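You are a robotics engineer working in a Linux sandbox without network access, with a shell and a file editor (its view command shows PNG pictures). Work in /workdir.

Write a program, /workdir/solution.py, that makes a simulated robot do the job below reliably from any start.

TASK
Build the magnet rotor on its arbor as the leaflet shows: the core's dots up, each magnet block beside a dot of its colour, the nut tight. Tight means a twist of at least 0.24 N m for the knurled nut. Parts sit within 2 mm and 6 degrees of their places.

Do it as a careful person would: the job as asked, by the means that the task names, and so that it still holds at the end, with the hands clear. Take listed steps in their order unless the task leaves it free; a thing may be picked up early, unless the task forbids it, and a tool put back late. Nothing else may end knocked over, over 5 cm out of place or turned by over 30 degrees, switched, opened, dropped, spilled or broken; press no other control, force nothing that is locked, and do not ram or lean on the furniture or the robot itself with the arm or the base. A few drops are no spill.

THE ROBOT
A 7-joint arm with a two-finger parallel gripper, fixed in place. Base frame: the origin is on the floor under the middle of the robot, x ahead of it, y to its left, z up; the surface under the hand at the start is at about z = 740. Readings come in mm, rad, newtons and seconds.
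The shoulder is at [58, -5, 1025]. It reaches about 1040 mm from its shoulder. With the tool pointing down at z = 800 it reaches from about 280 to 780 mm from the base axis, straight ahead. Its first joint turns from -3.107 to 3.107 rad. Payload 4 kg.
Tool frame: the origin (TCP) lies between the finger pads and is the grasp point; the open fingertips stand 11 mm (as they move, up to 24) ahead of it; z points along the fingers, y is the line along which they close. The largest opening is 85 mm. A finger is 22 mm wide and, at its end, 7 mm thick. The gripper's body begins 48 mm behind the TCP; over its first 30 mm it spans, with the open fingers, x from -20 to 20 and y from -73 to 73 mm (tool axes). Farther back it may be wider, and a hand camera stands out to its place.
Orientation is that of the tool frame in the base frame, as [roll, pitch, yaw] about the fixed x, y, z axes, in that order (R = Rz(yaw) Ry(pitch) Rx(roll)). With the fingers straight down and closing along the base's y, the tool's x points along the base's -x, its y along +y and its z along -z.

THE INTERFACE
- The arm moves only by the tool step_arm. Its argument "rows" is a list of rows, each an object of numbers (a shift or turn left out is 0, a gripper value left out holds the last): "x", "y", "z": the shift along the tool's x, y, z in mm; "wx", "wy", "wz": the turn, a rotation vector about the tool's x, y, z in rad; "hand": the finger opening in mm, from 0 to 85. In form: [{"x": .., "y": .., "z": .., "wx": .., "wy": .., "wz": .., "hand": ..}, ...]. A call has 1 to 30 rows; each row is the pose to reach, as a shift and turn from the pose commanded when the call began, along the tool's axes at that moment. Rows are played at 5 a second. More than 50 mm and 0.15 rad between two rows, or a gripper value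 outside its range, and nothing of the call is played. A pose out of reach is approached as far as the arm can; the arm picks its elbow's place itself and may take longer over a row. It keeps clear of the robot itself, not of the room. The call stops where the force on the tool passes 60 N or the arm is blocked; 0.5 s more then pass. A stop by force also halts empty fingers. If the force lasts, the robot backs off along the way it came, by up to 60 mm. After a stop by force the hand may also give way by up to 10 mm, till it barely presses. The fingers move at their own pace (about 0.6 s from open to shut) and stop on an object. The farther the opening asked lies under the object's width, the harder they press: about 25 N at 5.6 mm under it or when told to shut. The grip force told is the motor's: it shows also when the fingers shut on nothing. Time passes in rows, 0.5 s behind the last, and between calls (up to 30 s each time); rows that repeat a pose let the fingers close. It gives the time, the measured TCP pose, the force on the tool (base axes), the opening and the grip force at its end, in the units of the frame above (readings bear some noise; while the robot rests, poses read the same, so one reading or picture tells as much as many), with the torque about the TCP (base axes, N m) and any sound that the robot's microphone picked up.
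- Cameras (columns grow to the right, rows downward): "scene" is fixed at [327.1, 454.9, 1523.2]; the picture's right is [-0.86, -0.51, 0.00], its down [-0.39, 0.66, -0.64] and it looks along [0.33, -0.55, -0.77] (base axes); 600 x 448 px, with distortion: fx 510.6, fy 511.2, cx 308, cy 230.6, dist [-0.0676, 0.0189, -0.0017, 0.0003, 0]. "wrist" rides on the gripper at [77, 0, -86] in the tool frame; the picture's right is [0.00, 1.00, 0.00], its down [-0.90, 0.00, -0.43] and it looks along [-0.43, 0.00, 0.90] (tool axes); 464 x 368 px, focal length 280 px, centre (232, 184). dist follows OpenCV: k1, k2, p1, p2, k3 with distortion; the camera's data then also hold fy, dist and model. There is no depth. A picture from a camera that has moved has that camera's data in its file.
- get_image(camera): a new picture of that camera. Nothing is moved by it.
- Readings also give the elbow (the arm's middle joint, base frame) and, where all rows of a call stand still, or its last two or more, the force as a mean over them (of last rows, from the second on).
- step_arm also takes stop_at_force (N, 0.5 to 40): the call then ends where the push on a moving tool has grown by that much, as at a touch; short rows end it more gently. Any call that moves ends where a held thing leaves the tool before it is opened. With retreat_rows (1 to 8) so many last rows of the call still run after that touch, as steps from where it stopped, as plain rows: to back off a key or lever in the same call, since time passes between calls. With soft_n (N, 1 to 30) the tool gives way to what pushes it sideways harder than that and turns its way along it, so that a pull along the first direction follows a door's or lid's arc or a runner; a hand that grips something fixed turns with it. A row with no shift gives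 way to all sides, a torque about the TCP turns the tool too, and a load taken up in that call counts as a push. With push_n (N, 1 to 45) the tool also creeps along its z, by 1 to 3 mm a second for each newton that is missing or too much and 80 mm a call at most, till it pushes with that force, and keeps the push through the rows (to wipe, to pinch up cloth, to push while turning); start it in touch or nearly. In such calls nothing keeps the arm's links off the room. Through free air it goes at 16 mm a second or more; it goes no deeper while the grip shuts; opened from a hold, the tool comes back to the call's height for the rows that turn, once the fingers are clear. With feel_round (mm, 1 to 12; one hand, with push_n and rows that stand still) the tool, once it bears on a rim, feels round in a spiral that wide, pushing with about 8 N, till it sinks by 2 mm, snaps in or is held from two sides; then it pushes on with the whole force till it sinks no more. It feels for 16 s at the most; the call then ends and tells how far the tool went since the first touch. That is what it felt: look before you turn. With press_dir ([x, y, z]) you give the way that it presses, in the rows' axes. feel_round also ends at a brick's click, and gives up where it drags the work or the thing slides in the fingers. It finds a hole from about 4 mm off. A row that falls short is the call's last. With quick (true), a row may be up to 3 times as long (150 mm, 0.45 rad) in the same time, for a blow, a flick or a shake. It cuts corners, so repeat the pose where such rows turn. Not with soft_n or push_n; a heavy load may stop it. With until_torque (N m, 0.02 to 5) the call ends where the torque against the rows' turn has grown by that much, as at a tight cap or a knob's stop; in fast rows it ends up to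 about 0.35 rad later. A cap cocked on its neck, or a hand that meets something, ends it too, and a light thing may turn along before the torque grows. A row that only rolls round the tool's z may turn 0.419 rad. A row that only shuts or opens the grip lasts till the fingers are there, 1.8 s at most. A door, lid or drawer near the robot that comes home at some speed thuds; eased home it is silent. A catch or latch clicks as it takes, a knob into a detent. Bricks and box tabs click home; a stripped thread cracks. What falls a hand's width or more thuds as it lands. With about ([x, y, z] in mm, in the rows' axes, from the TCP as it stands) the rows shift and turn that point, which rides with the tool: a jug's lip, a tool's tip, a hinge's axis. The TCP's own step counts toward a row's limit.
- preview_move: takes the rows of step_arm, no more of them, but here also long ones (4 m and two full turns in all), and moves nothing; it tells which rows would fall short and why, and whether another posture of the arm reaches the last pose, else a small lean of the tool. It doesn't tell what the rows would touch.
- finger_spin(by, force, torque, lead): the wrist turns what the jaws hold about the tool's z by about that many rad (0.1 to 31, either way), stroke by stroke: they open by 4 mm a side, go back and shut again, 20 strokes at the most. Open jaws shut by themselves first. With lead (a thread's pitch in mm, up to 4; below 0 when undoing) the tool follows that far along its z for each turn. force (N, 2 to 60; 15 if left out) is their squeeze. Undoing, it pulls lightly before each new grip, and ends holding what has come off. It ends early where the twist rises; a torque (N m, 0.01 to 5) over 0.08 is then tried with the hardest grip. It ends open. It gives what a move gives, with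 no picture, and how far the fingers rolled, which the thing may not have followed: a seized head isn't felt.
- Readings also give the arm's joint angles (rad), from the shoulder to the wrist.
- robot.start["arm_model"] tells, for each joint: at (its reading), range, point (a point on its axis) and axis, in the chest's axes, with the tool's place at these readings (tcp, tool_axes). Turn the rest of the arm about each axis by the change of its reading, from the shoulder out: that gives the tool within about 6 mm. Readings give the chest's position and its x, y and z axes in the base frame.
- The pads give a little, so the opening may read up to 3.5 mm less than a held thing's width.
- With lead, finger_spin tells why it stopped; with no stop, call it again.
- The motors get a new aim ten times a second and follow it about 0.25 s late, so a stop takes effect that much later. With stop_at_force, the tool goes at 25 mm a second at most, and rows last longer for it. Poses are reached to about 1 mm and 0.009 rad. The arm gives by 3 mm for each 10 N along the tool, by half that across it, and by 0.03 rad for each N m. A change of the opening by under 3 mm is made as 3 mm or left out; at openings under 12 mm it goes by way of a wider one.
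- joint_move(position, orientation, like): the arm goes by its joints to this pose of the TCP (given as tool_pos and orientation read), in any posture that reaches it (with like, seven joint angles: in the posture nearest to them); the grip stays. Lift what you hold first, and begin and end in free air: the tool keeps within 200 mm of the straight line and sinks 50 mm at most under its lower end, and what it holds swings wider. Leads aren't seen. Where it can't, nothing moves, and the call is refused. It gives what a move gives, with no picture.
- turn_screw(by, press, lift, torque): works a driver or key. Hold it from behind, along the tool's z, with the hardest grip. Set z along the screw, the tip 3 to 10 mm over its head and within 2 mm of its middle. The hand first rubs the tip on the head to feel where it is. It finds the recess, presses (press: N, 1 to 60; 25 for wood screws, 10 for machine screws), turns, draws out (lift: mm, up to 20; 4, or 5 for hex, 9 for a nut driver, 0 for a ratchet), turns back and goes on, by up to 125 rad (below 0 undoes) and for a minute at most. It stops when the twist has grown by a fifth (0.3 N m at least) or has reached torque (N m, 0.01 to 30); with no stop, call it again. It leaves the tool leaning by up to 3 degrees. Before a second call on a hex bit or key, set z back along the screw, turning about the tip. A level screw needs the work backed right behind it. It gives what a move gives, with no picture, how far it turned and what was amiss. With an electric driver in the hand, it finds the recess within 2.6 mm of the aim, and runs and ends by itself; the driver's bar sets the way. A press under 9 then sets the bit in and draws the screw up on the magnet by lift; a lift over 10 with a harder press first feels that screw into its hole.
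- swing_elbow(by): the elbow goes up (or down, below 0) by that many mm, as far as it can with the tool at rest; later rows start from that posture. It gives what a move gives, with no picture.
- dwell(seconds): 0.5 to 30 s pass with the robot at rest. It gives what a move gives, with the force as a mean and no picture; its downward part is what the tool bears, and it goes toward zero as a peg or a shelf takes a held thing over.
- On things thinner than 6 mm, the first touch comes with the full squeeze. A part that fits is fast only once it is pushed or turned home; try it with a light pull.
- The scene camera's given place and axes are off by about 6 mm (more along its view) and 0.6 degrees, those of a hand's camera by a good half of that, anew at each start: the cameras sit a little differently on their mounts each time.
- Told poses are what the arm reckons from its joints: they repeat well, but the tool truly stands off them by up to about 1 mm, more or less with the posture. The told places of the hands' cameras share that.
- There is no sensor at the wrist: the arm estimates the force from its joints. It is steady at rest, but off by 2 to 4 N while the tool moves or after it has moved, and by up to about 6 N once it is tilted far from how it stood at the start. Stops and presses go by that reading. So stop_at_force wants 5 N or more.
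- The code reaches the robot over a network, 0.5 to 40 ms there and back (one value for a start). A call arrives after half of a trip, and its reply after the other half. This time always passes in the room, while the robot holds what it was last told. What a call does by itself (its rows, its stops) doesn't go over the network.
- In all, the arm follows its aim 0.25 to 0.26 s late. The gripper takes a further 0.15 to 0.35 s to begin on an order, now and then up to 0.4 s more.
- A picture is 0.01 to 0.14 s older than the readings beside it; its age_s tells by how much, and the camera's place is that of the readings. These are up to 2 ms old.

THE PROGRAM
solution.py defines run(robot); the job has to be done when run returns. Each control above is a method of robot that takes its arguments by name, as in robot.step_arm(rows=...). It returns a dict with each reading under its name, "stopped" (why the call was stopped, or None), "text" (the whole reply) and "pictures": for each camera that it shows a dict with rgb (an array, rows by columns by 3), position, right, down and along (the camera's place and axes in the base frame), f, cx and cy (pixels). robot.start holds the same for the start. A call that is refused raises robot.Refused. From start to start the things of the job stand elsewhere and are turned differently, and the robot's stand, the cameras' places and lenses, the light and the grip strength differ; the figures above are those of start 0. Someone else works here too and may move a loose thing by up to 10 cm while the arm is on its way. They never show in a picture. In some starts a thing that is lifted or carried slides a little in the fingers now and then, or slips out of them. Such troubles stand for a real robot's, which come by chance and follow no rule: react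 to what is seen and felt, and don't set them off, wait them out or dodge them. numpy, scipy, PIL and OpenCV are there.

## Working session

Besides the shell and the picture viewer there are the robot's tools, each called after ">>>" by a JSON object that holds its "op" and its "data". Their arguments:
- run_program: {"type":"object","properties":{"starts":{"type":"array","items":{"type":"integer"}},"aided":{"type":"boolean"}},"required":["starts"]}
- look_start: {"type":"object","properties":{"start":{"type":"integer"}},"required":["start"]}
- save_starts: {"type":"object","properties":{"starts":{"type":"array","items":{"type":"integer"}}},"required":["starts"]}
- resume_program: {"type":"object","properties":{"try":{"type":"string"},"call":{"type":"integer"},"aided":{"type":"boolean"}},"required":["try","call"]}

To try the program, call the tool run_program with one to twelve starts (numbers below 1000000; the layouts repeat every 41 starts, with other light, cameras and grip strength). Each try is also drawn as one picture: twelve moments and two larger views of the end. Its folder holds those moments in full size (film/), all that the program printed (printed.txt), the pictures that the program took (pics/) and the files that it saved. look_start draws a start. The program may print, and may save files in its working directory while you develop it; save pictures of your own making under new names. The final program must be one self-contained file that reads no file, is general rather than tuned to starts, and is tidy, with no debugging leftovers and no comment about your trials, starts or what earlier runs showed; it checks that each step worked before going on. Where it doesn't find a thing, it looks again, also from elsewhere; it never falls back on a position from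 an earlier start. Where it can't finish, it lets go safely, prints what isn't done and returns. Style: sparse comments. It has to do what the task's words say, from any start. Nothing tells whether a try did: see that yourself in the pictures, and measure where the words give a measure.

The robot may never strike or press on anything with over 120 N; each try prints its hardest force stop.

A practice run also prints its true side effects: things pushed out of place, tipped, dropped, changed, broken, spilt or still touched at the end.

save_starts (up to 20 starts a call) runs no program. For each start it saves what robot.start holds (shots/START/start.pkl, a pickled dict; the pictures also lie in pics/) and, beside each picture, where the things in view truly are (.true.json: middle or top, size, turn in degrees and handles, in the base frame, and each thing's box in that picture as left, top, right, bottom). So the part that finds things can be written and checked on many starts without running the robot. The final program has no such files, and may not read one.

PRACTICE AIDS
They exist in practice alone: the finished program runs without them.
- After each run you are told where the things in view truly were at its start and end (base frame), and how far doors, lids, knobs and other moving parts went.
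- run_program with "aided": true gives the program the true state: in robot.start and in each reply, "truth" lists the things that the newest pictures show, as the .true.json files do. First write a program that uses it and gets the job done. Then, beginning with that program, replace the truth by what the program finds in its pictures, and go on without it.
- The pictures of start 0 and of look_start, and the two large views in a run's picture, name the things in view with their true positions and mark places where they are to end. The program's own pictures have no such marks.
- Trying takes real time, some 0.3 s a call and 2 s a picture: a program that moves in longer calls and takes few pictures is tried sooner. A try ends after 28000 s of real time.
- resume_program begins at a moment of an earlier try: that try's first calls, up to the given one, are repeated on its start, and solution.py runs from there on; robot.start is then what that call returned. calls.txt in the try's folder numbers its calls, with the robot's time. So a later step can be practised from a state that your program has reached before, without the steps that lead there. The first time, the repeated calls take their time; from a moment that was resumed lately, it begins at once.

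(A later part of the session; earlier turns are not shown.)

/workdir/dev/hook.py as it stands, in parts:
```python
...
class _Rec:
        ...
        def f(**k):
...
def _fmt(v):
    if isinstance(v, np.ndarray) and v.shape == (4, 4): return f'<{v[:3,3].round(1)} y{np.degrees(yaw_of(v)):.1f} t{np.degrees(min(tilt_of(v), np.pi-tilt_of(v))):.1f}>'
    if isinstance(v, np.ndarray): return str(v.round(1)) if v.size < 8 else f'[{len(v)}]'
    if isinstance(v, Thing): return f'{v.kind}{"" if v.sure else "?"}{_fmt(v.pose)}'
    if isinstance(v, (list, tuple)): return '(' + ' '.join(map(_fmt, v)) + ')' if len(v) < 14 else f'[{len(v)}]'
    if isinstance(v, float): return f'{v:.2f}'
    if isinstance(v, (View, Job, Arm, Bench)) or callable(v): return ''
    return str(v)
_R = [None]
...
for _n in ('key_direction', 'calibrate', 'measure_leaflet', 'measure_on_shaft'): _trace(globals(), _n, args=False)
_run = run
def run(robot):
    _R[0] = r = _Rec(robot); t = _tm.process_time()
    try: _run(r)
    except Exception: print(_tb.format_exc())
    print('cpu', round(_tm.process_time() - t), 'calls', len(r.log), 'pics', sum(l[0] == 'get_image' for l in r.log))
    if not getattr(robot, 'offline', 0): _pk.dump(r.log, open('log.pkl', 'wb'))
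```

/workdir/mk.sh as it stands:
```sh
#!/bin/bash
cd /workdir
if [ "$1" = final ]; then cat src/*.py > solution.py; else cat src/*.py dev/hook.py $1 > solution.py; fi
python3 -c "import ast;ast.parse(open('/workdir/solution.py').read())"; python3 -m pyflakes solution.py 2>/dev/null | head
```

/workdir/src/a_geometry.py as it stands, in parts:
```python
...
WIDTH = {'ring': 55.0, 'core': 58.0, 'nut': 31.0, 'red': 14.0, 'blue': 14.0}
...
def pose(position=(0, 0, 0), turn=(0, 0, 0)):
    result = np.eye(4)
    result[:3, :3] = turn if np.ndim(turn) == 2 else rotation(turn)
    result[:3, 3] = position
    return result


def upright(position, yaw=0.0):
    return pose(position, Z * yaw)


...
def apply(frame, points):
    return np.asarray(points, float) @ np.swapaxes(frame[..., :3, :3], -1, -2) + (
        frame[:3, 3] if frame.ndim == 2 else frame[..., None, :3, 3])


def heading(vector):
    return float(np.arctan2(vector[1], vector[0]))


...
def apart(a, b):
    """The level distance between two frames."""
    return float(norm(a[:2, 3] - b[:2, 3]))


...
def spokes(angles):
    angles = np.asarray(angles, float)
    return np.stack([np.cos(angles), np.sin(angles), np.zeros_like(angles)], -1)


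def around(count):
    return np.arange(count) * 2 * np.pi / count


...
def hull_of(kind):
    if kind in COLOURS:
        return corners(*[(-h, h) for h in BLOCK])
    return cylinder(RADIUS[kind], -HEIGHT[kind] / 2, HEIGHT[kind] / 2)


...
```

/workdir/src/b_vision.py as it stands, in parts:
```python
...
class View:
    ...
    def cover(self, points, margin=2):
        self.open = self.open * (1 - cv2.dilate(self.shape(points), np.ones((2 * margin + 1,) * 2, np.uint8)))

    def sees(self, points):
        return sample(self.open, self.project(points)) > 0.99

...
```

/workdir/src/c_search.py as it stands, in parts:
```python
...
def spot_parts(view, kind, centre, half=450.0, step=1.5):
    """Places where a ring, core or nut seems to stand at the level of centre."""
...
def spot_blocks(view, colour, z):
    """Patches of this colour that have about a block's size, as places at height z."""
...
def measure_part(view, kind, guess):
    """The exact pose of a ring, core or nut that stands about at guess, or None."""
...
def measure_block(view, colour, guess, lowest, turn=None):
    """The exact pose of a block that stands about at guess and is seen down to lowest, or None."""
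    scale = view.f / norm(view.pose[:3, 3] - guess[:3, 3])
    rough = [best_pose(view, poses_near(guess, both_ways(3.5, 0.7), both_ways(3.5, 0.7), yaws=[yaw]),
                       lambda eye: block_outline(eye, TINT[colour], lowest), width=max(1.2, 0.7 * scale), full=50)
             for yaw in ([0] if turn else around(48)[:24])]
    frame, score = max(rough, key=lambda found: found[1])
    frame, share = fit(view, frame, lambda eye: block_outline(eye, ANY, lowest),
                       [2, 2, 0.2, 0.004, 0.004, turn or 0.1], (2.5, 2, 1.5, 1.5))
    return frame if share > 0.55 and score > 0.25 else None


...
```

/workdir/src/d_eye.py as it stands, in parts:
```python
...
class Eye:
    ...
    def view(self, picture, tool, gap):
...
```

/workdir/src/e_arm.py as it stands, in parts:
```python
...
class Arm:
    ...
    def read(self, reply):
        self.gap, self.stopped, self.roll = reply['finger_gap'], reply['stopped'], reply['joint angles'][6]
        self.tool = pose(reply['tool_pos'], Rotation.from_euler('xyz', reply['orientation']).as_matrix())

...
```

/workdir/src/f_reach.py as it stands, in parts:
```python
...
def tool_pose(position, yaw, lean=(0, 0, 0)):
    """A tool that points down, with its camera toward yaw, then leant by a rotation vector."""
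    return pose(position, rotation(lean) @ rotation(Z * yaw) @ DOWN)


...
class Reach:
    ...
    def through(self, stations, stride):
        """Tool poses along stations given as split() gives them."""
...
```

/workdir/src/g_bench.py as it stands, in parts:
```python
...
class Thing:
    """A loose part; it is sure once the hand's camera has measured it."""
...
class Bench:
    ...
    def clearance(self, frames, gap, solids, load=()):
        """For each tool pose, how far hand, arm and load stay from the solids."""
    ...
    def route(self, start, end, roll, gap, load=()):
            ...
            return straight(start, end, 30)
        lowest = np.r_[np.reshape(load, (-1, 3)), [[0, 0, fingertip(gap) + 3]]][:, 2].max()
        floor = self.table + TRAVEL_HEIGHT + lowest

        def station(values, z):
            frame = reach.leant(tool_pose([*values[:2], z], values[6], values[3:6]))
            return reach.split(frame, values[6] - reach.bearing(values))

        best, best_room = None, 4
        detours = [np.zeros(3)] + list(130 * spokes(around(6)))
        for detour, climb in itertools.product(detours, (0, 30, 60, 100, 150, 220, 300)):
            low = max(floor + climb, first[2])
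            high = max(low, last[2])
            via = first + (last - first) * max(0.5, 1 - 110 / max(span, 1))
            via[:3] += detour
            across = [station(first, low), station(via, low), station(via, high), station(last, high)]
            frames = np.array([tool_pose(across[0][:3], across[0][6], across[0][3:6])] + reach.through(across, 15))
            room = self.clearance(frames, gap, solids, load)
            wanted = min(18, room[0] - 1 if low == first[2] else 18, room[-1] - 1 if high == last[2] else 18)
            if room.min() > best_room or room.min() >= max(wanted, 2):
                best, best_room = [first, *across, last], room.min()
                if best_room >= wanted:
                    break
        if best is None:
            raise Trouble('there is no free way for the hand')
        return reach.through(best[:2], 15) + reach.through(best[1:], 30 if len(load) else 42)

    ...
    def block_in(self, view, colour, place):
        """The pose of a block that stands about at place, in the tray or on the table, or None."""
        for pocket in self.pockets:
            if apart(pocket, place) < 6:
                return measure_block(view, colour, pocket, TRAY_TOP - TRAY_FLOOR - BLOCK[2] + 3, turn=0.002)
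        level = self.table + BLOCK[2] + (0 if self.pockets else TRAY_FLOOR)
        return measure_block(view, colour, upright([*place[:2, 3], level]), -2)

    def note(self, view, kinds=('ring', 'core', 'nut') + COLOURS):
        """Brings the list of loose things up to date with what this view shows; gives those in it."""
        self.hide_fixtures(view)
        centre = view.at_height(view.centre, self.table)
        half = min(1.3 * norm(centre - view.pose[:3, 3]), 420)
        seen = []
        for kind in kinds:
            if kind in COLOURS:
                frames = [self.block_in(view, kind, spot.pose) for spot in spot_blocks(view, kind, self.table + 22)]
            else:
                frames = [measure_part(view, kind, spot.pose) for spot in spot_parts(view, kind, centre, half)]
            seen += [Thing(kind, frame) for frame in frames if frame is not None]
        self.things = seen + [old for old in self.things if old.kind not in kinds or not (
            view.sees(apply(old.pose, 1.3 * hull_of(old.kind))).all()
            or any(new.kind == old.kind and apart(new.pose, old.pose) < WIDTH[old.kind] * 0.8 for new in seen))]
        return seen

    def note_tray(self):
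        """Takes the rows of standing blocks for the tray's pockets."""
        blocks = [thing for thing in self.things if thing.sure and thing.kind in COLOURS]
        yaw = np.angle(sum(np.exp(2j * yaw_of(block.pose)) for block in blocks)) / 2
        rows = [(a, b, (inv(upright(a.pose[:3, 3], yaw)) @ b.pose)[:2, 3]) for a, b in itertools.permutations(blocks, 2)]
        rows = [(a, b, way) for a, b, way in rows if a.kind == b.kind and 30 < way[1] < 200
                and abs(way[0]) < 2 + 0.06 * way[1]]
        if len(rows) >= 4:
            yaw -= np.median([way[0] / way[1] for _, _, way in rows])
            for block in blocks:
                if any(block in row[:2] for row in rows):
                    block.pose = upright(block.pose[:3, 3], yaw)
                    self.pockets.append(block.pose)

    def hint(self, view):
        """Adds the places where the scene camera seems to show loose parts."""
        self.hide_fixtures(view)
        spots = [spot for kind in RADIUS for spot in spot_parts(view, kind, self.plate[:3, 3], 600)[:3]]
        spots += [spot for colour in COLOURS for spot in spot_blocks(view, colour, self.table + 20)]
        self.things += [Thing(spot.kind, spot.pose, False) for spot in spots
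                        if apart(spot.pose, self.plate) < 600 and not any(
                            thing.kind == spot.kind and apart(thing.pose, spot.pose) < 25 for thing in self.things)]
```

```bash
cd /workdir; python3 - <<'E'
s=open('dev/hook.py').read()
s=s.replace("if not getattr(robot, 'offline', 0):","if type(robot).__name__ != 'Replay':")
s=s.replace("_run = run","""_route = Bench.route
def _rt(self, start, end, roll, gap, load=()):
    fr = _route(self, start, end, roll, gap, load); p = np.array([f[:3, 3] for f in fr] or [end[:3, 3]])
    if p[:, 2].max() > max(start[2, 3], end[2, 3]) + 25: print('   route', _fmt(start), _fmt(end), 'top', p[:, 2].max().round(), 'len', norm(np.diff(p, axis=0), axis=1).sum().round())
    return fr
Bench.route = _rt
_note = Bench.note
def _nt(self, view, *a, **k):
    r = _note(self, view, *a, **k); print(f'   #{len(_R[0].log)-1} note', ' '.join(f'{t.kind}{t.pose[:3,3].round().astype(int)}' for t in r).replace('[ ', '[').replace('  ', ' '))
    return r
Bench.note = _nt
_run = run""")
open('dev/hook.py','w').write(s)

s=open('src/g_bench.py').read()
old=s[s.index('    def note_tray'):s.index('    def hint')]
new='''    def note_tray(self):
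        """Takes the rows of standing blocks for the tray's pockets."""
        blocks = [thing for thing in self.things if thing.sure and thing.kind in COLOURS]
        pairs = [(a, b) for a, b in itertools.combinations(blocks, 2)
                 if a.kind == b.kind and 30 < apart(a.pose, b.pose) < 200]
        ways = np.array([np.exp(2j * heading((a.pose - b.pose)[:, 3])) for a, b in pairs])
        alike = max((np.abs(ways - way) < 0.08 for way in ways), key=np.sum, default=ways)
        if alike.sum() >= 4:
            for block in blocks:
                if any(block in pair for pair in itertools.compress(pairs, alike)):
                    block.pose = upright(block.pose[:3, 3], np.angle(ways[alike].sum()) / 2 + np.pi / 2)
                    self.pockets.append(block.pose)

'''
s=s.replace(old,new)
old=s[s.index('        seen = []\n'):s.index('        self.things = seen +')]
new='''        seen = [Thing(kind, measure_part(view, kind, spot.pose))
                for kind in RADIUS for spot in spot_parts(view, kind, centre, half)]
        seen = [thing for thing in seen if thing.pose is not None]
        gone = [old for old in self.things if view.sees(apply(old.pose, 1.3 * hull_of(old.kind))).all()]
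        for thing in seen + [old for old in self.things if old.kind == 'core' and old not in gone]:
            view.cover(apply(thing.pose, hull_of(thing.kind)))
        seen += [Thing(colour, self.block_in(view, colour, spot.pose))
                 for colour in COLOURS for spot in spot_blocks(view, colour, self.table + 22)]
        seen = [thing for thing in seen if thing.pose is not None]
'''
s=s.replace(old,new)
old=s[s.index('        self.things = seen +'):s.index('        return seen\n')]
new='''        self.things = seen + [old for old in self.things if old not in gone and not any(
            new.kind == old.kind and apart(new.pose, old.pose) < 0.8 * WIDTH[old.kind] for new in seen)]
'''
s=s.replace(old,new).replace("def note(self, view, kinds=('ring', 'core', 'nut') + COLOURS):","def note(self, view):")
s=s.replace('''        spots += [spot for colour in COLOURS for spot in spot_blocks(view, colour, self.table + 20)]
''','''        spots += [spot for colour in COLOURS for spot in spot_blocks(view, colour, self.table + 20)
                  if all(apart(spot.pose, other.pose) > 35 for other in spots if other.kind == 'core')]
''')
old=s[s.index('        best, best_room = None, 4'):s.index('        if best is None')]
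new='''        best, best_room = None, 4
        detours = [np.zeros(3)] + list(130 * spokes(around(6)))
        for detour, climb, share in itertools.product(detours, (0, 30, 60, 100, 150, 220, 300),
                                                      (max(1 - 135 / max(span, 1), 0), 0.5)):
            low = max(floor + climb, first[2])
            high = max(low, last[2])
            via = first + (last - first) * share
            via[:3] += detour
            across = [station(first, low), station(via, low), station(via, high), station(last, high)]
            frames = np.array([tool_pose(across[0][:3], across[0][6], across[0][3:6])] + reach.through(across, 15))
            room = self.clearance(frames, gap, solids, load)
            wanted = min(15, room[0] - 2 if low == first[2] else 15, room[-1] - 2 if high == last[2] else 15)
            if room.min() > best_room or room.min() >= max(wanted, 2):
                best, best_room = [first, *across, last], room.min()
                if best_room >= wanted:
                    break
'''
s=s.replace(old,new)
open('src/g_bench.py','w').write(s)
s=open('src/c_search.py').read()
s=s.replace("share > 0.55 and score > 0.25 else None","share > 0.55 and score > 0.4 else None")
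open('src/c_search.py','w').write(s)
E
./mk.sh
```

```text
(no output)
```

>>> {"op": "run_program", "data": {"starts": [0,1,25], "aided": true}}

```text
start 0: the program ran to its end; ended at 597 s after 221 calls; force stops 0; side effects: none; picture: runs/013_start0/film.png
truly, at the start (base frame, mm): rotor core middle [627.0, -219.0, 755.0], turned -132.0 degrees; end ring middle [808.0, 93.0, 744.0], turned -124.0 degrees; end ring middle [549.0, -50.0, 744.0], turned -145.0 degrees; magnet block middle [655.0, 217.0, 759.0], turned 0.0 degrees; magnet block middle [705.0, 217.0, 759.0], turned 0.0 degrees; magnet block middle [655.0, 172.0, 759.0], turned 0.0 degrees; magnet block middle [705.0, 172.0, 759.0], turned 0.0 degrees; magnet block middle [655.0, 127.0, 759.0], turned 0.0 degrees; magnet block middle [705.0, 127.0, 759.0], turned 0.0 degrees; magnet block middle [655.0, 82.0, 759.0], turned 0.0 degrees; magnet block middle [705.0, 82.0, 759.0], turned 0.0 degrees; knurled nut middle [761.0, -281.0, 746.0], turned -38.0 degrees
truly, at the end (base frame, mm): rotor core middle [690.0, -50.0, 803.0], turned 180.0 degrees; end ring middle [690.0, -50.0, 822.0], turned -180.0 degrees; end ring middle [690.0, -50.0, 784.0], turned 179.0 degrees; knurled nut middle [690.0, -50.0, 832.0], turned -48.0 degrees; leaflet middle [1001.0, -111.0, 873.0], turned -99.0 degrees
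.6 216.7 788.4] y0.1 t0.0> True)
   #153 226s measure  -> <[705.  216.7 758.7] y0.1 t0.0>
   #155 229s feel  -> -0.01
   #156 229s measure  -> <[704.8 216.8 758.7] y0.1 t0.1>
   #160 235s measure_grip  -> <[ 0.5 -0.1 29.9] y-0.1 t0.2>
   #160 235s measure_core  -> <[689.3 -51.1 802.6] y179.9 t0.0>
   #162 240s feel  -> 0.27
   #166 244s measure_core  -> <[689.4 -50.9 802.6] y-180.0 t0.0>
   #166 244s is_in blue 63.00 -> True
== #166 244s build ring 82.00
   #166 244s plan_grasp ring<[807.1  92.8 743.3] y-125.7 t0.1> [1] -> (<[809.   94.1 762.7] y34.3 t9.2> False)
   #168 246s measure  -> <[808.1  93.1 744.3] y-124.4 t0.2>
   #170 249s feel  -> 0.37
   #171 249s measure  -> <[808.2  93.1 744.6] y-124.7 t0.2>
== #173 252s set_down 
   route <[810.   94.5 779.8] y34.3 t9.2> <[ 731.1 -192.3  783.1] y-43.4 t9.5> top 819.0 len 360.0
   #175 260s feel  -> 9.10
   #177 263s plan_grasp ring<[ 729.7 -190.9  743.8] y157.5 t0.0> [1] -> (<[ 729.7 -190.9  761.7] y-22.5 t0.0> True)
   #179 265s measure  -> <[ 730.  -191.   744.4] y162.3 t0.1>
   #181 268s feel  -> -0.62
   #182 268s measure  -> <[ 730.  -191.   744.6] y162.5 t0.1>
   route <[ 729.9 -190.9  778.2] y-22.5 t0.1> <[689.5 -50.8 873.4] y-4.8 t0.2> top 914.0 len 310.0
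   #186 275s measure_grip  -> <[-0.1 -0.  18.2] y175.0 t0.3>
   #188 279s feel  -> 4.11
   #192 283s measure_on_shaft  -> <[690.1 -50.9 823.3] y-179.9 t0.2>
   #192 283s is_in ring 82.00 -> True
== #192 283s build nut 92.00
   #192 283s plan_grasp nut<[ 761.1 -281.6  745.7] y0.0 t0.0> [12] -> (<[ 762.8 -282.2  766.5] y-20.0 t9.2> False)
   #194 286s measure  -> <[ 760.6 -282.   745.7] y0.0 t0.0>
   #196 289s feel  -> -0.27
   #197 289s measure  -> <[ 761.1 -281.8  746.4] y0.0 t0.0>
== #199 293s set_down 
   route <[ 762.5 -282.5  782.4] y-20.0 t9.2> <[ 731.7 -191.6  785.8] y-20.1 t9.3> top 820.0 len 155.0
   #201 299s feel  -> 8.76
   #203 302s plan_grasp nut<[ 729.7 -190.9  745.8] y0.0 t0.0> [12] -> (<[ 729.7 -190.9  765.1] y-10.0 t0.0> True)
   #205 304s measure  -> <[ 729.8 -190.7  746. ] y0.0 t0.1>
   #207 306s feel  -> -0.80
   #208 306s measure  -> <[ 729.9 -190.9  746.3] y-0.0 t0.0>
   #212 313s measure_grip  -> <[-0.4 -0.1 19.5] y-10.1 t0.4>
   #214 316s feel  -> 6.96
   #218 finger_spin STOP the twist at the wrist rose to the torque asked for [689.4, -50.2, 853.8] 48.5
   #221 597s measure_on_shaft  -> <[689.9 -50.7 831.7] y-179.9 t0.0>
   #221 597s is_in nut 92.00 -> True
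The rotor is built and its nut is tight.
cpu 10 calls 222 pics 59

start 1: the program ran to its end; ended at 695 s after 345 calls; force stops 0; side effects: none; picture: runs/013_start1/film.png
truly, at the start (base frame, mm): rotor core middle [535.0, 367.0, 755.0], turned 139.0 degrees; end ring middle [817.0, 88.0, 744.0], turned -116.0 degrees; end ring middle [805.0, 296.0, 744.0], turned -3.0 degrees; magnet block middle [695.0, -17.0, 759.0], turned -180.0 degrees; magnet block middle [645.0, -17.0, 759.0], turned -180.0 degrees; magnet block middle [695.0, 28.0, 759.0], turned -180.0 degrees; magnet block middle [645.0, 28.0, 759.0], turned -180.0 degrees; magnet block middle [695.0, 73.0, 759.0], turned -180.0 degrees; magnet block middle [645.0, 73.0, 759.0], turned -180.0 degrees; magnet block middle [695.0, 118.0, 759.0], turned -180.0 degrees; magnet block middle [645.0, 118.0, 759.0], turned -180.0 degrees; knurled nut middle [657.0, 499.0, 746.0], turned -79.0 degrees
truly, at the end (base frame, mm): rotor core middle [660.0, 250.0, 803.0], turned 0.0 degrees; end ring middle [660.0, 250.0, 822.0], turned 2.0 degrees; end ring middle [660.0, 250.0, 784.0], turned -1.0 degrees; knurled nut middle [660.0, 250.0, 832.0], turned -60.0 degrees; leaflet middle [354.0, 184.0, 873.0], turned 92.0 degrees
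ure  -> <[645.1 -17.2 759.1] y179.9 t0.0>
   #278 416s feel  -> -0.34
   #279 416s measure  -> <[645.1 -17.  759.1] y179.9 t0.0>
   #283 423s measure_grip  -> <[-1.7  0.  31.6] y-179.8 t11.2>
   #283 423s measure_core  -> <[659.6 250.1 802.8] y0.7 t0.0>
   #285 428s feel  -> -0.08
   #289 432s measure_core  -> <[659.4 250.1 802.8] y0.5 t0.0>
   #289 432s is_in blue 63.00 -> True
== #289 432s build ring 82.00
   #289 432s plan_grasp ring<[816.6  88.8 744.1] y-116.5 t0.1> [1] -> (<[818.5  89.7 764. ] y23.5 t13.8> False)
   route <[655.6 239.2 900.7] y68.4 t0.0> <[818.5  89.7 819.1] y23.5 t13.8> top 1111.0 len 709.0
   #292 440s measure  -> <[817.   88.6 744.2] y-116.3 t0.1>
   #294 442s feel  -> -0.09
   #295 442s measure  -> <[817.   88.6 744.3] y-115.0 t0.0>
== #297 446s set_down 
   route <[818.9  89.5 780.1] y23.4 t13.8> <[542.2  90.2 784.3] y3.3 t13.8> top 822.0 len 342.0
   #299 453s feel  -> 8.15
   #301 455s plan_grasp ring<[540.   90.1 744.1] y-135.0 t0.0> [1] -> (<[540.   90.1 762. ] y-45.0 t0.0> True)
   #303 458s measure  -> <[540.3  89.8 744. ] y-136.3 t0.2>
   #305 461s feel  -> 0.11
   #306 461s measure  -> <[540.3  89.7 744.2] y-136.5 t0.2>
   route <[540.2  89.7 777.9] y-45.0 t0.1> <[660.  250.  873.8] y91.6 t0.1> top 915.0 len 365.0
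   #311 472s measure_grip  -> <[-0.1 -0.1 18.2] y92.3 t0.1>
   #313 476s feel  -> 3.56
   #317 480s measure_on_shaft  -> <[660.2 250.4 822.7] y0.1 t0.2>
   #317 480s is_in ring 82.00 -> True
== #317 480s build nut 92.00
   #317 480s plan_grasp nut<[656.5 498.3 746.1] y0.0 t0.0> [12] -> (<[655.9 498.  767.7] y30.0 t18.3> False)
   #319 484s measure  -> <[656.8 499.3 746.1] y-0.0 t0.0>
   #321 486s feel  -> -0.60
   #322 486s measure  -> <[656.9 499.4 746.2] y-0.0 t0.1>
== #324 489s set_down 
   route <[656.3 498.9 783.6] y30.0 t18.3> <[519.3 369.6 786.9] y30.1 t18.3> top 823.0 len 250.0
   #326 495s feel  -> 8.22
   #328 498s plan_grasp nut<[520.  370.1 746.1] y0.0 t0.0> [12] -> (<[520.  370.1 765.4] y30.0 t0.0> True)
   #330 500s measure  -> <[519.4 369.7 746.1] y-0.0 t0.0>
   #332 502s feel  -> -0.06
   #333 502s measure  -> <[520.  370.2 746.4] y-0.0 t0.1>
   #337 509s measure_grip  -> <[ 0.6 -0.1 19.5] y29.9 t0.7>
   #339 513s feel  -> 7.65
   #342 finger_spin STOP the twist at the wrist rose to the torque asked for [659.8, 250.1, 854.4] 48.0
   #345 695s measure_on_shaft  -> <[660.1 250.3 831.5] y0.1 t0.0>
   #345 695s is_in nut 92.00 -> True
The rotor is built and its nut is tight.
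cpu 14 calls 346 pics 81

start 25: the program ran to its end; ended at 386 s after 282 calls; force stops 0; side effects: none; picture: runs/013_start25/film.png
truly, at the start (base frame, mm): rotor core middle [204.0, -693.0, 755.0], turned -146.0 degrees; end ring middle [-54.0, -451.0, 744.0], turned 26.0 degrees; end ring middle [-7.0, -589.0, 744.0], turned -121.0 degrees; magnet block middle [417.0, -555.0, 759.0], turned -90.0 degrees; magnet block middle [417.0, -605.0, 759.0], turned -90.0 degrees; magnet block middle [372.0, -555.0, 759.0], turned -90.0 degrees; magnet block middle [372.0, -605.0, 759.0], turned -90.0 degrees; magnet block middle [327.0, -555.0, 759.0], turned -90.0 degrees; magnet block middle [327.0, -605.0, 759.0], turned -90.0 degrees; magnet block middle [282.0, -555.0, 759.0], turned -90.0 degrees; magnet block middle [282.0, -605.0, 759.0], turned -90.0 degrees; knurled nut middle [-21.0, -702.0, 746.0], turned -45.0 degrees
truly, at the end (base frame, mm): rotor core middle [150.0, -590.0, 803.0], turned 90.0 degrees; end ring middle [-54.0, -451.0, 744.0], turned 26.0 degrees; end ring middle [150.0, -590.0, 784.0], turned 91.0 degrees; magnet block middle [329.0, -523.0, 745.0], turned 90.0 degrees; magnet block middle [417.0, -605.0, 759.0], turned -90.0 degrees; magnet block middle [130.0, -598.0, 803.0], turned -158.0 degrees; magnet block middle [372.0, -605.0, 759.0], turned -90.0 degrees; magnet block middle [141.0, -570.0, 803.0], turned -68.0 degrees; magnet block middle [327.0, -605.0, 759.0], turned -90.0 degrees; magnet block middle [158.0, -611.0, 803.0], turned -68.0 degrees; magnet block middle [282.0, -605.0, 759.0], turned -90.0 degrees; knurled nut middle [-21.0, -702.0, 746.0], turned -45.0 degrees; leaflet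 middle [128.0, -891.0, 873.0], turned 174.0 degrees
4s measure_core  -> <[ 150.2 -589.9  802.8] y90.1 t0.0>
   #207 294s is_in red 63.00 -> False
   #210 note blue[372 -605 758] blue[327 -605 758] blue[282 -605 758]
== #210 297s sweep red
   #212 note blue[417 -605 758] blue[372 -605 758] blue[327 -605 758] blue[282 -605 758]
   #214 note ring[-55 -451 744]
   #216 note ring[-54 -451 744]
   #218 note ring[-54 -451 743] nut[-21 -702 745] blue[281 -605 758]
   #220 note nut[-21 -702 745] blue[417 -605 758] blue[372 -605 758] blue[327 -605 758] blue[282 -605 758]
   #222 note blue[418 -606 758] blue[373 -606 758] blue[328 -606 758] blue[282 -606 758]
   #224 note 
   #226 note 
   #228 note 
   #230 note ring[-54 -451 744]
   #232 note ring[-54 -451 743] nut[-21 -702 745]
   #234 note nut[-21 -702 745]
   #236 note 
   #238 note blue[417 -605 758] blue[372 -605 758] blue[328 -605 758] blue[283 -605 758]
== #238 333s let_go 
   #240 336s measure_core  -> <[ 150.  -589.8  802.8] y90.1 t0.0>
   #240 336s is_in red 63.00 -> False
   #243 note blue[372 -605 758] blue[327 -605 758] blue[282 -605 758]
== #243 339s sweep red
   #245 note red[330 -524 754] blue[418 -605 758] blue[372 -605 758] blue[327 -605 758] blue[282 -605 758]
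   #245 341s plan_grasp red<[ 330.2 -524.4  754.5] y129.0 t0.0> [2] -> (<[ 330.2 -524.4  784.2] y-51.0 t0.0> True)
   #247 344s measure  -> None
   #249 note blue[372 -605 758] blue[328 -605 758] blue[283 -605 758]
   #252 note blue[372 -605 758] blue[328 -605 758] blue[283 -605 758]
== #252 348s sweep red
   #254 note blue[417 -605 758] blue[372 -605 758] blue[327 -605 758] blue[282 -605 758]
   #256 note ring[-55 -451 744]
   #258 note ring[-54 -451 744]
   #260 note ring[-54 -451 743] nut[-21 -702 745] blue[282 -605 758]
   #262 note nut[-21 -702 745] blue[417 -605 758] blue[372 -605 758] blue[327 -605 758] blue[282 -605 758]
   #264 note blue[418 -605 758] blue[373 -605 758] blue[328 -605 758] blue[283 -605 758]
   #266 note 
   #268 note 
   #270 note 
   #272 note ring[-55 -451 744]
   #274 note ring[-54 -451 743] nut[-21 -702 745]
   #276 note nut[-21 -702 745]
   #278 note 
   #280 note blue[417 -605 758] blue[372 -605 758] blue[327 -605 758] blue[282 -605 758]
== #280 383s let_go 
   #282 386s measure_core  -> <[ 150.  -589.9  802.8] y90.1 t0.0>
   #282 386s is_in red 63.00 -> False
!! #282 386s build red 63.00 TROUBLE no red block was found
Stopped: no red block was found. Not done: red block, blue block, blue block, blue block, blue block, end ring, nut.
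cpu 41 calls 283 pics 122
```

```bash
cd /workdir; ls; ls runs; wc -l src/*.py dev/hook.py; cat mk.sh
```

```text
dev
mk.sh
pics
runs
shots
solution.py
src
start0
003_start1
004_start0
005_start4
006_start4
007_start4
008_start4
009_start4
010_start4
011_start4
012_start4
013_start0
013_start1
013_start25
  128 src/a_geometry.py
  323 src/b_vision.py
  226 src/c_search.py
   53 src/d_eye.py
   66 src/e_arm.py
   83 src/f_reach.py
  171 src/g_bench.py
  408 src/h_job.py
   70 dev/hook.py
 1528 total
#!/bin/bash
cd /workdir
if [ "$1" = final ]; then cat src/*.py > solution.py; else cat src/*.py dev/hook.py $1 > solution.py; fi
python3 -c "import ast;ast.parse(open('/workdir/solution.py').read())"; python3 -m pyflakes solution.py 2>/dev/null | head
```

```bash
cd /workdir; cat src/a_geometry.py src/b_vision.py
```

```text
"""Builds the magnet rotor: end ring, core, red blocks, blue blocks, end ring, nut."""
import itertools
from collections import namedtuple

import cv2
import numpy as np
from numpy.linalg import inv, norm
from scipy.ndimage import gaussian_filter1d
from scipy.spatial import ConvexHull
from scipy.spatial.transform import Rotation

# Lengths are in mm. A part's frame lies in its middle, z along its axis, x toward its keyway.
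TABLE_GUESS = 740.0
RADIUS = {'ring': 28.0, 'core': 29.0, 'nut': 15.4}
WIDTH = {'ring': 55.0, 'core': 58.0, 'nut': 31.0, 'red': 14.0, 'blue': 14.0}
HEIGHT = {'ring': 8.0, 'core': 30.0, 'nut': 12.0, 'red': 30.0, 'blue': 30.0}
BLOCK = np.array([2.5, 7.0, 15.0])
COLOURS = ('red', 'blue')
SLOT_RADIUS, DOT_RADIUS = 22.2, 15.4
SLOT_ANGLES = np.pi / 8 + np.pi / 4 * np.arange(8)
# Heights on the arbor, above the table.
PLATE_TOP, SHOULDER, KEY_TOP, STUD_TOP = 10.0, 40.0, 82.0, 100.0
CORE_TOP = SHOULDER + HEIGHT['ring'] + HEIGHT['core']
TRAY_FLOOR, TRAY_TOP = 4.0, 14.0
# The leaflet faces its own +x; its origin is the middle of its front edge.
LEAFLET = np.array([[x, y, z] for x, z in ((0, 0), (-143, 265), (-193, 0)) for y in (-210, 210)], float)
NUT_PITCH, NUT_TORQUE = 1.0, 0.45

X, Y, Z = np.eye(3)


class Trouble(Exception):
    """A step did not work."""


def rotation(vector):
    return cv2.Rodrigues(np.asarray(vector, float))[0]


def rotation_vector(matrix):
    return Rotation.from_matrix(matrix[:3, :3]).as_rotvec()


def pose(position=(0, 0, 0), turn=(0, 0, 0)):
    result = np.eye(4)
    result[:3, :3] = turn if np.ndim(turn) == 2 else rotation(turn)
    result[:3, 3] = position
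    return result


def upright(position, yaw=0.0):
    return pose(position, Z * yaw)


def shifted(frame, shift):
    return pose(frame[:3, 3] + shift, frame[:3, :3])


def nudged(frame, step, axes=np.eye(3)):
    """The frame shifted by step[:3] and turned about its origin by step[3:6], both along axes."""
    return pose(frame[:3, 3] + axes @ step[:3], rotation(axes @ step[3:6]) @ frame[:3, :3])


def offset(start, end):
    """The step with which nudged() leads from start to end."""
    return np.r_[end[:3, 3] - start[:3, 3], rotation_vector(end @ inv(start))]


def apply(frame, points):
    return np.asarray(points, float) @ np.swapaxes(frame[..., :3, :3], -1, -2) + (
        frame[:3, 3] if frame.ndim == 2 else frame[..., None, :3, 3])


def heading(vector):
    return float(np.arctan2(vector[1], vector[0]))


def yaw_of(frame):
    return heading(frame[:3, 0])


def tilt_of(frame):
    return float(np.arccos(np.clip(frame[2, 2], -1, 1)))


def apart(a, b):
    """The level distance between two frames."""
    return float(norm(a[:2, 3] - b[:2, 3]))


def wrap(angle):
    return (angle + np.pi) % (2 * np.pi) - np.pi


def unit(vectors):
    return vectors / np.maximum(norm(vectors, axis=-1, keepdims=True), 1e-9)


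def spokes(angles):
    angles = np.asarray(angles, float)
    return np.stack([np.cos(angles), np.sin(angles), np.zeros_like(angles)], -1)


def around(count):
    return np.arange(count) * 2 * np.pi / count


def cylinder(radius, bottom, top):
    return np.concatenate([radius * spokes(around(16)) + Z * z for z in (bottom, top)])


def corners(*spans):
    return np.array(list(itertools.product(*spans)), float)


def hull_of(kind):
    if kind in COLOURS:
        return corners(*[(-h, h) for h in BLOCK])
    return cylinder(RADIUS[kind], -HEIGHT[kind] / 2, HEIGHT[kind] / 2)


def slot_colour(slot):
    return COLOURS[slot % 2]


def fingertip(gap):
    """How far the fingertips stand ahead of the TCP at this opening."""
    return float(np.interp(gap, [14, 30, 42, 55, 70, 85], [24.2, 23.4, 22.1, 19.9, 16.3, 10.8]))


# ---------------------------------------------------------------- pictures

GREY = np.array([1, 1, 1]) / 3
BRASS = np.array([1, 0.15, -0.95])
TINT = {'red': np.array([1, -0.5, -0.5]), 'blue': np.array([-0.8, -0.2, 1])}
ANY = np.zeros(3)


def sample(image, uv):
    flat = np.clip(uv, -1e4, 1e4).reshape(-1, 2).astype(np.float32)
    count = len(flat)
    flat = np.concatenate([flat, np.zeros((-count % 1024, 2), np.float32)]).reshape(-1, 1024, 2)
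    values = cv2.remap(image, flat, None, cv2.INTER_LINEAR, borderMode=cv2.BORDER_REPLICATE)
    return values.reshape((-1,) + image.shape[2:])[:count].reshape(uv.shape[:-1] + image.shape[2:])


class View:
    """A white-balanced pinhole picture with its camera's pose and a mask of what is covered."""

    def __init__(self, picture):
        rgb = np.asarray(picture['rgb'], np.float32)
        self.f, self.centre = picture['f'], np.array([picture['cx'], picture['cy']], float)
        if picture.get('dist') is not None:
            lens, ideal = [np.array([[self.f, 0, self.centre[0]], [0, fy, self.centre[1]], [0, 0, 1]])
                           for fy in (picture.get('fy', self.f), self.f)]
            maps = cv2.initUndistortRectifyMap(lens, np.asarray(picture['dist'], float), None, ideal,
                                               rgb.shape[1::-1], cv2.CV_32FC1)
            rgb = cv2.remap(rgb, *maps, cv2.INTER_LINEAR, borderMode=cv2.BORDER_REPLICATE)
        some = rgb[::4, ::4].reshape(-1, 3)
        plain = some[(some.min(1) > 60) & (some.max(1) < 250) & (np.ptp(some, axis=1) < 0.3 * some.max(1))]
        cast = np.median(plain / plain.mean(1, keepdims=True), 0) if len(plain) > 200 else np.ones(3)
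        self.rgb = (rgb / cast).astype(np.float32)
        axes = np.column_stack([picture['right'], picture['down'], picture['along']])
        self.pose = pose(picture['position'], Rotation.from_matrix(axes).as_matrix())
        self.open = np.zeros(rgb.shape[:2], np.float32)
        self.open[3:-3, 3:-3] = 1
        self.frame = self.open.copy()
        self.tool = None

    def pixels(self, points):
        """Where points given in the camera's frame appear."""
        return points[..., :2] / np.maximum(points[..., 2:], 1.0) * self.f + self.centre

    def project(self, points):
        return self.pixels(apply(inv(self.pose), points))

    def at_height(self, uv, z):
        ray = self.pose[:3, :3] @ np.append((uv - self.centre) / self.f, 1)
        return self.pose[:3, 3] + ray * (z - self.pose[2, 3]) / min(ray[2], -1e-3)

    def shape(self, points):
        """The mask of the convex body with these corners."""
        uv = np.clip(self.project(points), -5000, 5000).round().astype(np.int32)
        return cv2.fillConvexPoly(np.zeros(self.open.shape, np.uint8), cv2.convexHull(uv), 1)

    def cover(self, points, margin=2):
        self.open = self.open * (1 - cv2.dilate(self.shape(points), np.ones((2 * margin + 1,) * 2, np.uint8)))

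    def sees(self, points):
        return sample(self.open, self.project(points)) > 0.99

    def from_above(self, centre, half, step):
        """The picture as it falls on the level plane through centre: colours, mask and points."""
        span = np.arange(-half, half + step / 2, step)
        points = centre + np.stack([*np.meshgrid(span, span), np.zeros((len(span),) * 2)], -1)
        uv = self.project(points)
        return sample(self.rgb, uv), (sample(self.open, uv) > 0.99).astype(np.float32), points


# ---------------------------------------------------------------- outlines of the parts

# Points on edges, the edges' directions, the side on which a colour channel is higher, that channel.
Outline = namedtuple('Outline', 'points along rising channel')


def outline(points, along, rising, channel, keep=True):
    fields = [np.broadcast_to(np.asarray(field, float), np.shape(points))
              for field in (points, along, rising, channel)]
    keep = np.broadcast_to(keep, len(points))
    return Outline(*[field[keep] for field in fields])


def joined(outlines):
    return Outline(*map(np.concatenate, zip(*outlines)))


def placed(frame, edge):
    turn = frame[:3, :3].T
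    return Outline(apply(frame, edge.points), edge.along @ turn, edge.rising @ turn, edge.channel)


def circle(centre, radius, angles, outward, channel, keep=True):
    radial = spokes(angles)
    return outline(centre + radius * radial, np.cross(Z, radial), outward * radial, channel, keep)


def line(start, end, count, rising, channel):
    return outline(np.linspace(start, end, count), unit(np.subtract(end, start)), rising, channel)


def rectangle(half_x, half_y, counts, inset, outward, channel):
    sides = []
    for s in (1, -1):
        sides += [line([s * half_x, inset - half_y, 0], [s * half_x, half_y - inset, 0], counts[1],
                       outward * s * X, channel),
                  line([inset - half_x, s * half_y, 0], [half_x - inset, s * half_y, 0], counts[0],
                       outward * s * Y, channel)]
    return joined(sides)


def wall_shown(eye, radius, height, angles):
    """The apparent height of a cylinder's wall at these angles, as an angle; below 0 where it faces away."""
    sight = eye - radius * spokes(angles)
    return height * np.sum(sight * spokes(angles), 1) / np.sum(sight ** 2, 1)


def keyway(top, channel):
    return joined([line([8.2, s * 2.1, top], [9.4, s * 2.1, top], 4, s * Y, channel) for s in (1, -1)]
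                  + [line([10.1, -1.2, top], [10.1, 1.2, top], 4, X, channel)])


def plain_ring_outline(eye):
    angles, radius = around(48), RADIUS['ring']
    wall = wall_shown(eye, radius, 8, angles)
    return joined([circle(4 * Z, radius, angles, -1, BRASS, (wall < 0.002) | (wall > 0.008)),
                   circle(-4 * Z, radius, angles, -1, BRASS, wall > 0.008),
                   circle(4 * Z, 7.65, np.linspace(0.5, 2 * np.pi - 0.5, 22), 1, BRASS)])


def ring_outline(eye):
    return joined([plain_ring_outline(eye), keyway(4, BRASS)])


def core_face(eye, filled=()):
    angles = around(40)
    parts = [circle(15 * Z, RADIUS['core'], angles, -1, GREY, wall_shown(eye, 29, 30, angles) > 0.02)]
    for slot, angle in enumerate(SLOT_ANGLES):
        parts.append(circle(15 * Z + DOT_RADIUS * spokes(angle), 2.5, around(8), -1, TINT[slot_colour(slot)]))
        if slot not in filled:
            parts.append(placed(upright(15 * Z + SLOT_RADIUS * spokes(angle), angle),
                                rectangle(2.62, 7.12, (3, 6), 1.1, 1, GREY)))
    return joined(parts)


def core_outline(eye):
    return joined([core_face(eye), keyway(15, GREY),
                   circle(15 * Z, 7.95, np.linspace(0.5, 2 * np.pi - 0.5, 18), 1, GREY)])


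def nut_outline(eye):
    angles, radius = around(40), RADIUS['nut']
    wall, bore = wall_shown(eye, radius, 12, angles), wall_shown(eye, 6.6, 12, angles)
    return joined([circle(6 * Z, radius, angles, 1, GREY, wall < 0),
                   circle(-6 * Z, radius, angles, 1, GREY, wall > 0),
                   circle(6 * Z, radius - 0.3, angles, -1, GREY, wall > 0.02),
                   circle(6 * Z, 6.6, angles[::2], 1, GREY, bore[::2] < 0),
                   circle(6 * Z, 6.6, angles[::2], 1, ANY, bore[::2] > 0)])


def block_outline(eye, channel=ANY, lowest=-BLOCK[2]):
    """A block's silhouette and its near edges, as far as they lie above the height lowest."""
    rounding, parts = 1.25, []
    for axis in range(3):
        along, first, second = np.roll(np.eye(3), -axis, 0)
        for s, t in itertools.product((1, -1), repeat=2):
            faces = np.array([s * first, t * second])
            middle = faces.sum(0) * (BLOCK - rounding)
            shown = faces @ (eye - middle) > 0
            half = BLOCK[axis] - 1.5
            points = middle + np.linspace(-half, half, int(half) + 3)[:, None] * along
            outward = unit(np.cross(along, eye - middle))
            outward *= np.sign(outward @ faces.sum(0))
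            if shown.sum() == 1:
                parts.append(outline(points + rounding * outward, along, -outward, channel))
            elif shown.all() and (faces @ unit(eye - middle)).min() > 0.2:
                parts.append(outline(points + rounding * unit(faces.sum(0)), along, outward, ANY))
    edge = joined(parts)
    return outline(*edge, edge.points[:, 2] > lowest - 0.5)


def plate_outline(eye):
    """The arbor's base plate and its four washers; the origin is on the table."""
    parts = []
    for angle in around(4):
        side = upright((0, 0, 0), angle)
        seen_from = apply(inv(side), eye)
        if seen_from[0] < 52:
            parts.append(placed(side, line([54.75, -46, PLATE_TOP], [54.75, 46, PLATE_TOP], 14, X, GREY)))
        washer = np.array([45.85, 45.85, PLATE_TOP + 1.5])
        across = np.abs(spokes(around(20)) @ unit(seen_from - washer)) < 0.3
        parts.append(placed(side, circle(washer, 5.95, around(20), -1, GREY, across)))
    return joined(parts)


def pad_outline(gap):
    """The light strips on the sides of the wide open finger pads, in the tool's frame."""
    parts = []
    for s in (1, -1):
        inner, outer = s * (gap / 2 + 1.3), s * (gap / 2 + 6.6)
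        parts += [line([11, inner, -24], [11, inner, 5], 14, s * Y, GREY),
                  line([11, outer, -23], [11, outer, -4], 10, -s * Y, GREY),
                  line([11, inner + 1.2 * s, -26.3], [11, outer - 1.2 * s, -26.3], 6, Z, GREY),
                  line([11, inner + s, 7.5], [11, outer - s, 7.5], 6, Z, ANY)]
    return joined(parts)


def leaflet_outline(eye):
    a, b, c, d = LEAFLET[:4]
    return joined([line(p + 0.06 * (q - p), q + 0.06 * (p - q), 12, unit(inward), GREY)
                   for p, q, inward in ((a, b, c - a), (c, d, a - c), (a, c, Y), (b, d, -Y))])


OUTLINES = {'ring': ring_outline, 'core': core_outline, 'nut': nut_outline, 'red': block_outline,
            'blue': block_outline}


# ---------------------------------------------------------------- fitting outlines to pictures

def edge_pixels(view, frame, edge):
    """Pixels and rising normals of an outline; frame (one or many) is its pose in the camera's frame."""
    uv = view.pixels(apply(frame, edge.points))
    along = unit(view.pixels(apply(frame, edge.points + 0.2 * edge.along)) - uv)
    normal = np.stack([along[..., 1], -along[..., 0]], -1)
    side = np.sum(normal * (view.pixels(apply(frame, edge.points + 0.2 * edge.rising)) - uv), -1, keepdims=True)
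    return uv, np.where(side < 0, -normal, normal)


def rise(change, channel):
    return np.where(channel.any(-1), np.sum(change * channel, -1), norm(change, axis=-1) * 0.58)


def edge_scores(view, frames, edge, width=1.2, full=20.0, held=False):
    """For each pose, how well the picture shows the outline there, from -1 to 1."""
    uv, normal = edge_pixels(view, inv(view.pose) @ np.asarray(frames), edge)
    image = cv2.GaussianBlur(view.rgb, (0, 0), max(0.3, width / 2))
    step = rise(sample(image, uv + width * normal) - sample(image, uv - width * normal), edge.channel)
    seen = sample(view.frame if held else view.open, uv) > 0.99
    return np.sum(np.tanh(step / full) * seen, -1) / np.maximum(seen.sum(-1), 0.6 * len(edge.points))


def best_pose(view, frames, make_outline, **options):
    frames = np.asarray(frames)
    edge = make_outline(apply(inv(frames[len(frames) // 2]), view.pose[:3, 3]))
    scores = edge_scores(view, frames, edge, **options)
    return frames[scores.argmax()], scores.max()


def find_edges(view, frame, edge, reach, held):
    """Searches across an outline for the picture's edges: their pixels, normals and weights."""
    uv, normal = edge_pixels(view, frame, edge)
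    steps = np.arange(-reach - 1.5, reach + 1.6, 0.5)
    along = normal[:, None, ::-1] * [1, -1]
    track = uv[:, None] + steps[:, None] * normal[:, None]
    profile = sum(sample(view.rgb, track + side * along) for side in (-0.6, 0, 0.6)) / 3
    slope = rise(2 * gaussian_filter1d(profile, 1.1, axis=1, order=1), edge.channel[:, None])
    middle, before, after = slope[:, 1:-1], slope[:, :-2], slope[:, 2:]
    peaks = (middle >= before) & (middle > after) & (np.abs(steps[1:-1]) <= reach + 0.5)
    merit = np.where(peaks, middle, 0) * np.exp(-0.5 * (steps[1:-1] / reach) ** 2)
    row, k = np.arange(len(uv)), merit.argmax(1)
    a, b, c = before[row, k], middle[row, k], after[row, k]
    offset = steps[k + 1] + 0.25 * (a - c) / np.minimum(a - 2 * b + c, -1e-6)
    weight = np.clip((b - 1.5) / 8, 0, 1) * peaks[row, k]
    seen = sample(view.frame if held else view.open, uv) > 0.99
    return (uv + np.clip(offset, -reach - 1, reach + 1)[:, None] * normal)[seen], normal[seen], weight[seen], seen


def adjust(sightings, spread, reaches, start=None):
    """Finds the numbers x, about 0 within spread, that lay the outlines best on the pictures.

    sightings(x) lists (view, pose in the camera's frame, outline maker, held). Returns x and,
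    for each sighting, the share of its outline that the picture confirms.
    """
    spread = np.append(spread, 0.2)
    x = np.zeros(len(spread)) if start is None else np.append(start, 0)
    for reach in reaches:
        marks = []
        for view, frame, make_outline, held in sightings(x[:-1]):
            edge = make_outline(inv(frame)[:3, 3])
            uv, normal, weight, seen = find_edges(view, frame, edge, reach, held)
            marks.append((edge.points[seen], uv, normal, weight))

        def misses(values):
            # The last number is how far blur moves every edge toward its dark side.
            return np.concatenate([np.sum((view.pixels(apply(frame, points)) - uv) * normal, 1) - values[-1]
                                   for (view, frame, _, _), (points, uv, normal, _)
                                   in zip(sightings(values[:-1]), marks)])

        weights = np.concatenate([mark[3] for mark in marks])
        miss = misses(x)
        slopes = np.column_stack([(misses(x + step) - miss) * 100 for step in np.diag(spread / 100)])
        change = np.zeros(len(x))
        for tolerance in np.array([1, 0.5, 0.3, 0.2, 0.2]) * reach:
            trust = weights / (1 + ((miss + slopes @ change) / tolerance) ** 2) / 0.4 ** 2
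            change = np.linalg.solve(slopes.T @ (trust[:, None] * slopes) + np.eye(len(x)),
                                     -slopes.T @ (trust * miss) - x / spread)
        x = x + change * spread
    good = np.split((np.abs(misses(x)) < 0.7) & (weights > 0.1), np.cumsum([len(mark[3]) for mark in marks])[:-1])
    return x[:-1], [share.sum() / max(len(share), 16) for share in good]


def fit(view, frame, make_outline, spread, reaches=(4, 2.5, 1.5, 1.5), axes=np.eye(3), held=False, start=None):
    """Refines one pose; gives it and the confirmed share of its outline."""
    to_camera = inv(view.pose)
    if start is not None:
        start = np.r_[axes.T @ (start[:3, 3] - frame[:3, 3]), axes.T @ rotation_vector(start @ inv(frame))]
    step, shares = adjust(lambda x: [(view, to_camera @ nudged(frame, x, axes), make_outline, held)],
                          np.maximum(spread, 1e-4), reaches, start)
    return nudged(frame, step, axes), shares[0]


def poses_near(frame, xs=(0,), ys=(0,), zs=(0,), yaws=(0,)):
    turned = np.array([nudged(frame, np.r_[0, 0, 0, 0, 0, yaw]) for yaw in yaws])
    shifts = corners(xs, ys, zs)
    frames = np.repeat(turned[None], len(shifts), 0)
    frames[..., :3, 3] += shifts[:, None]
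    return frames.reshape(-1, 4, 4)


def both_ways(limit, step):
    count = int(round(limit / step))
    return np.arange(-count, count + 1) * step
```

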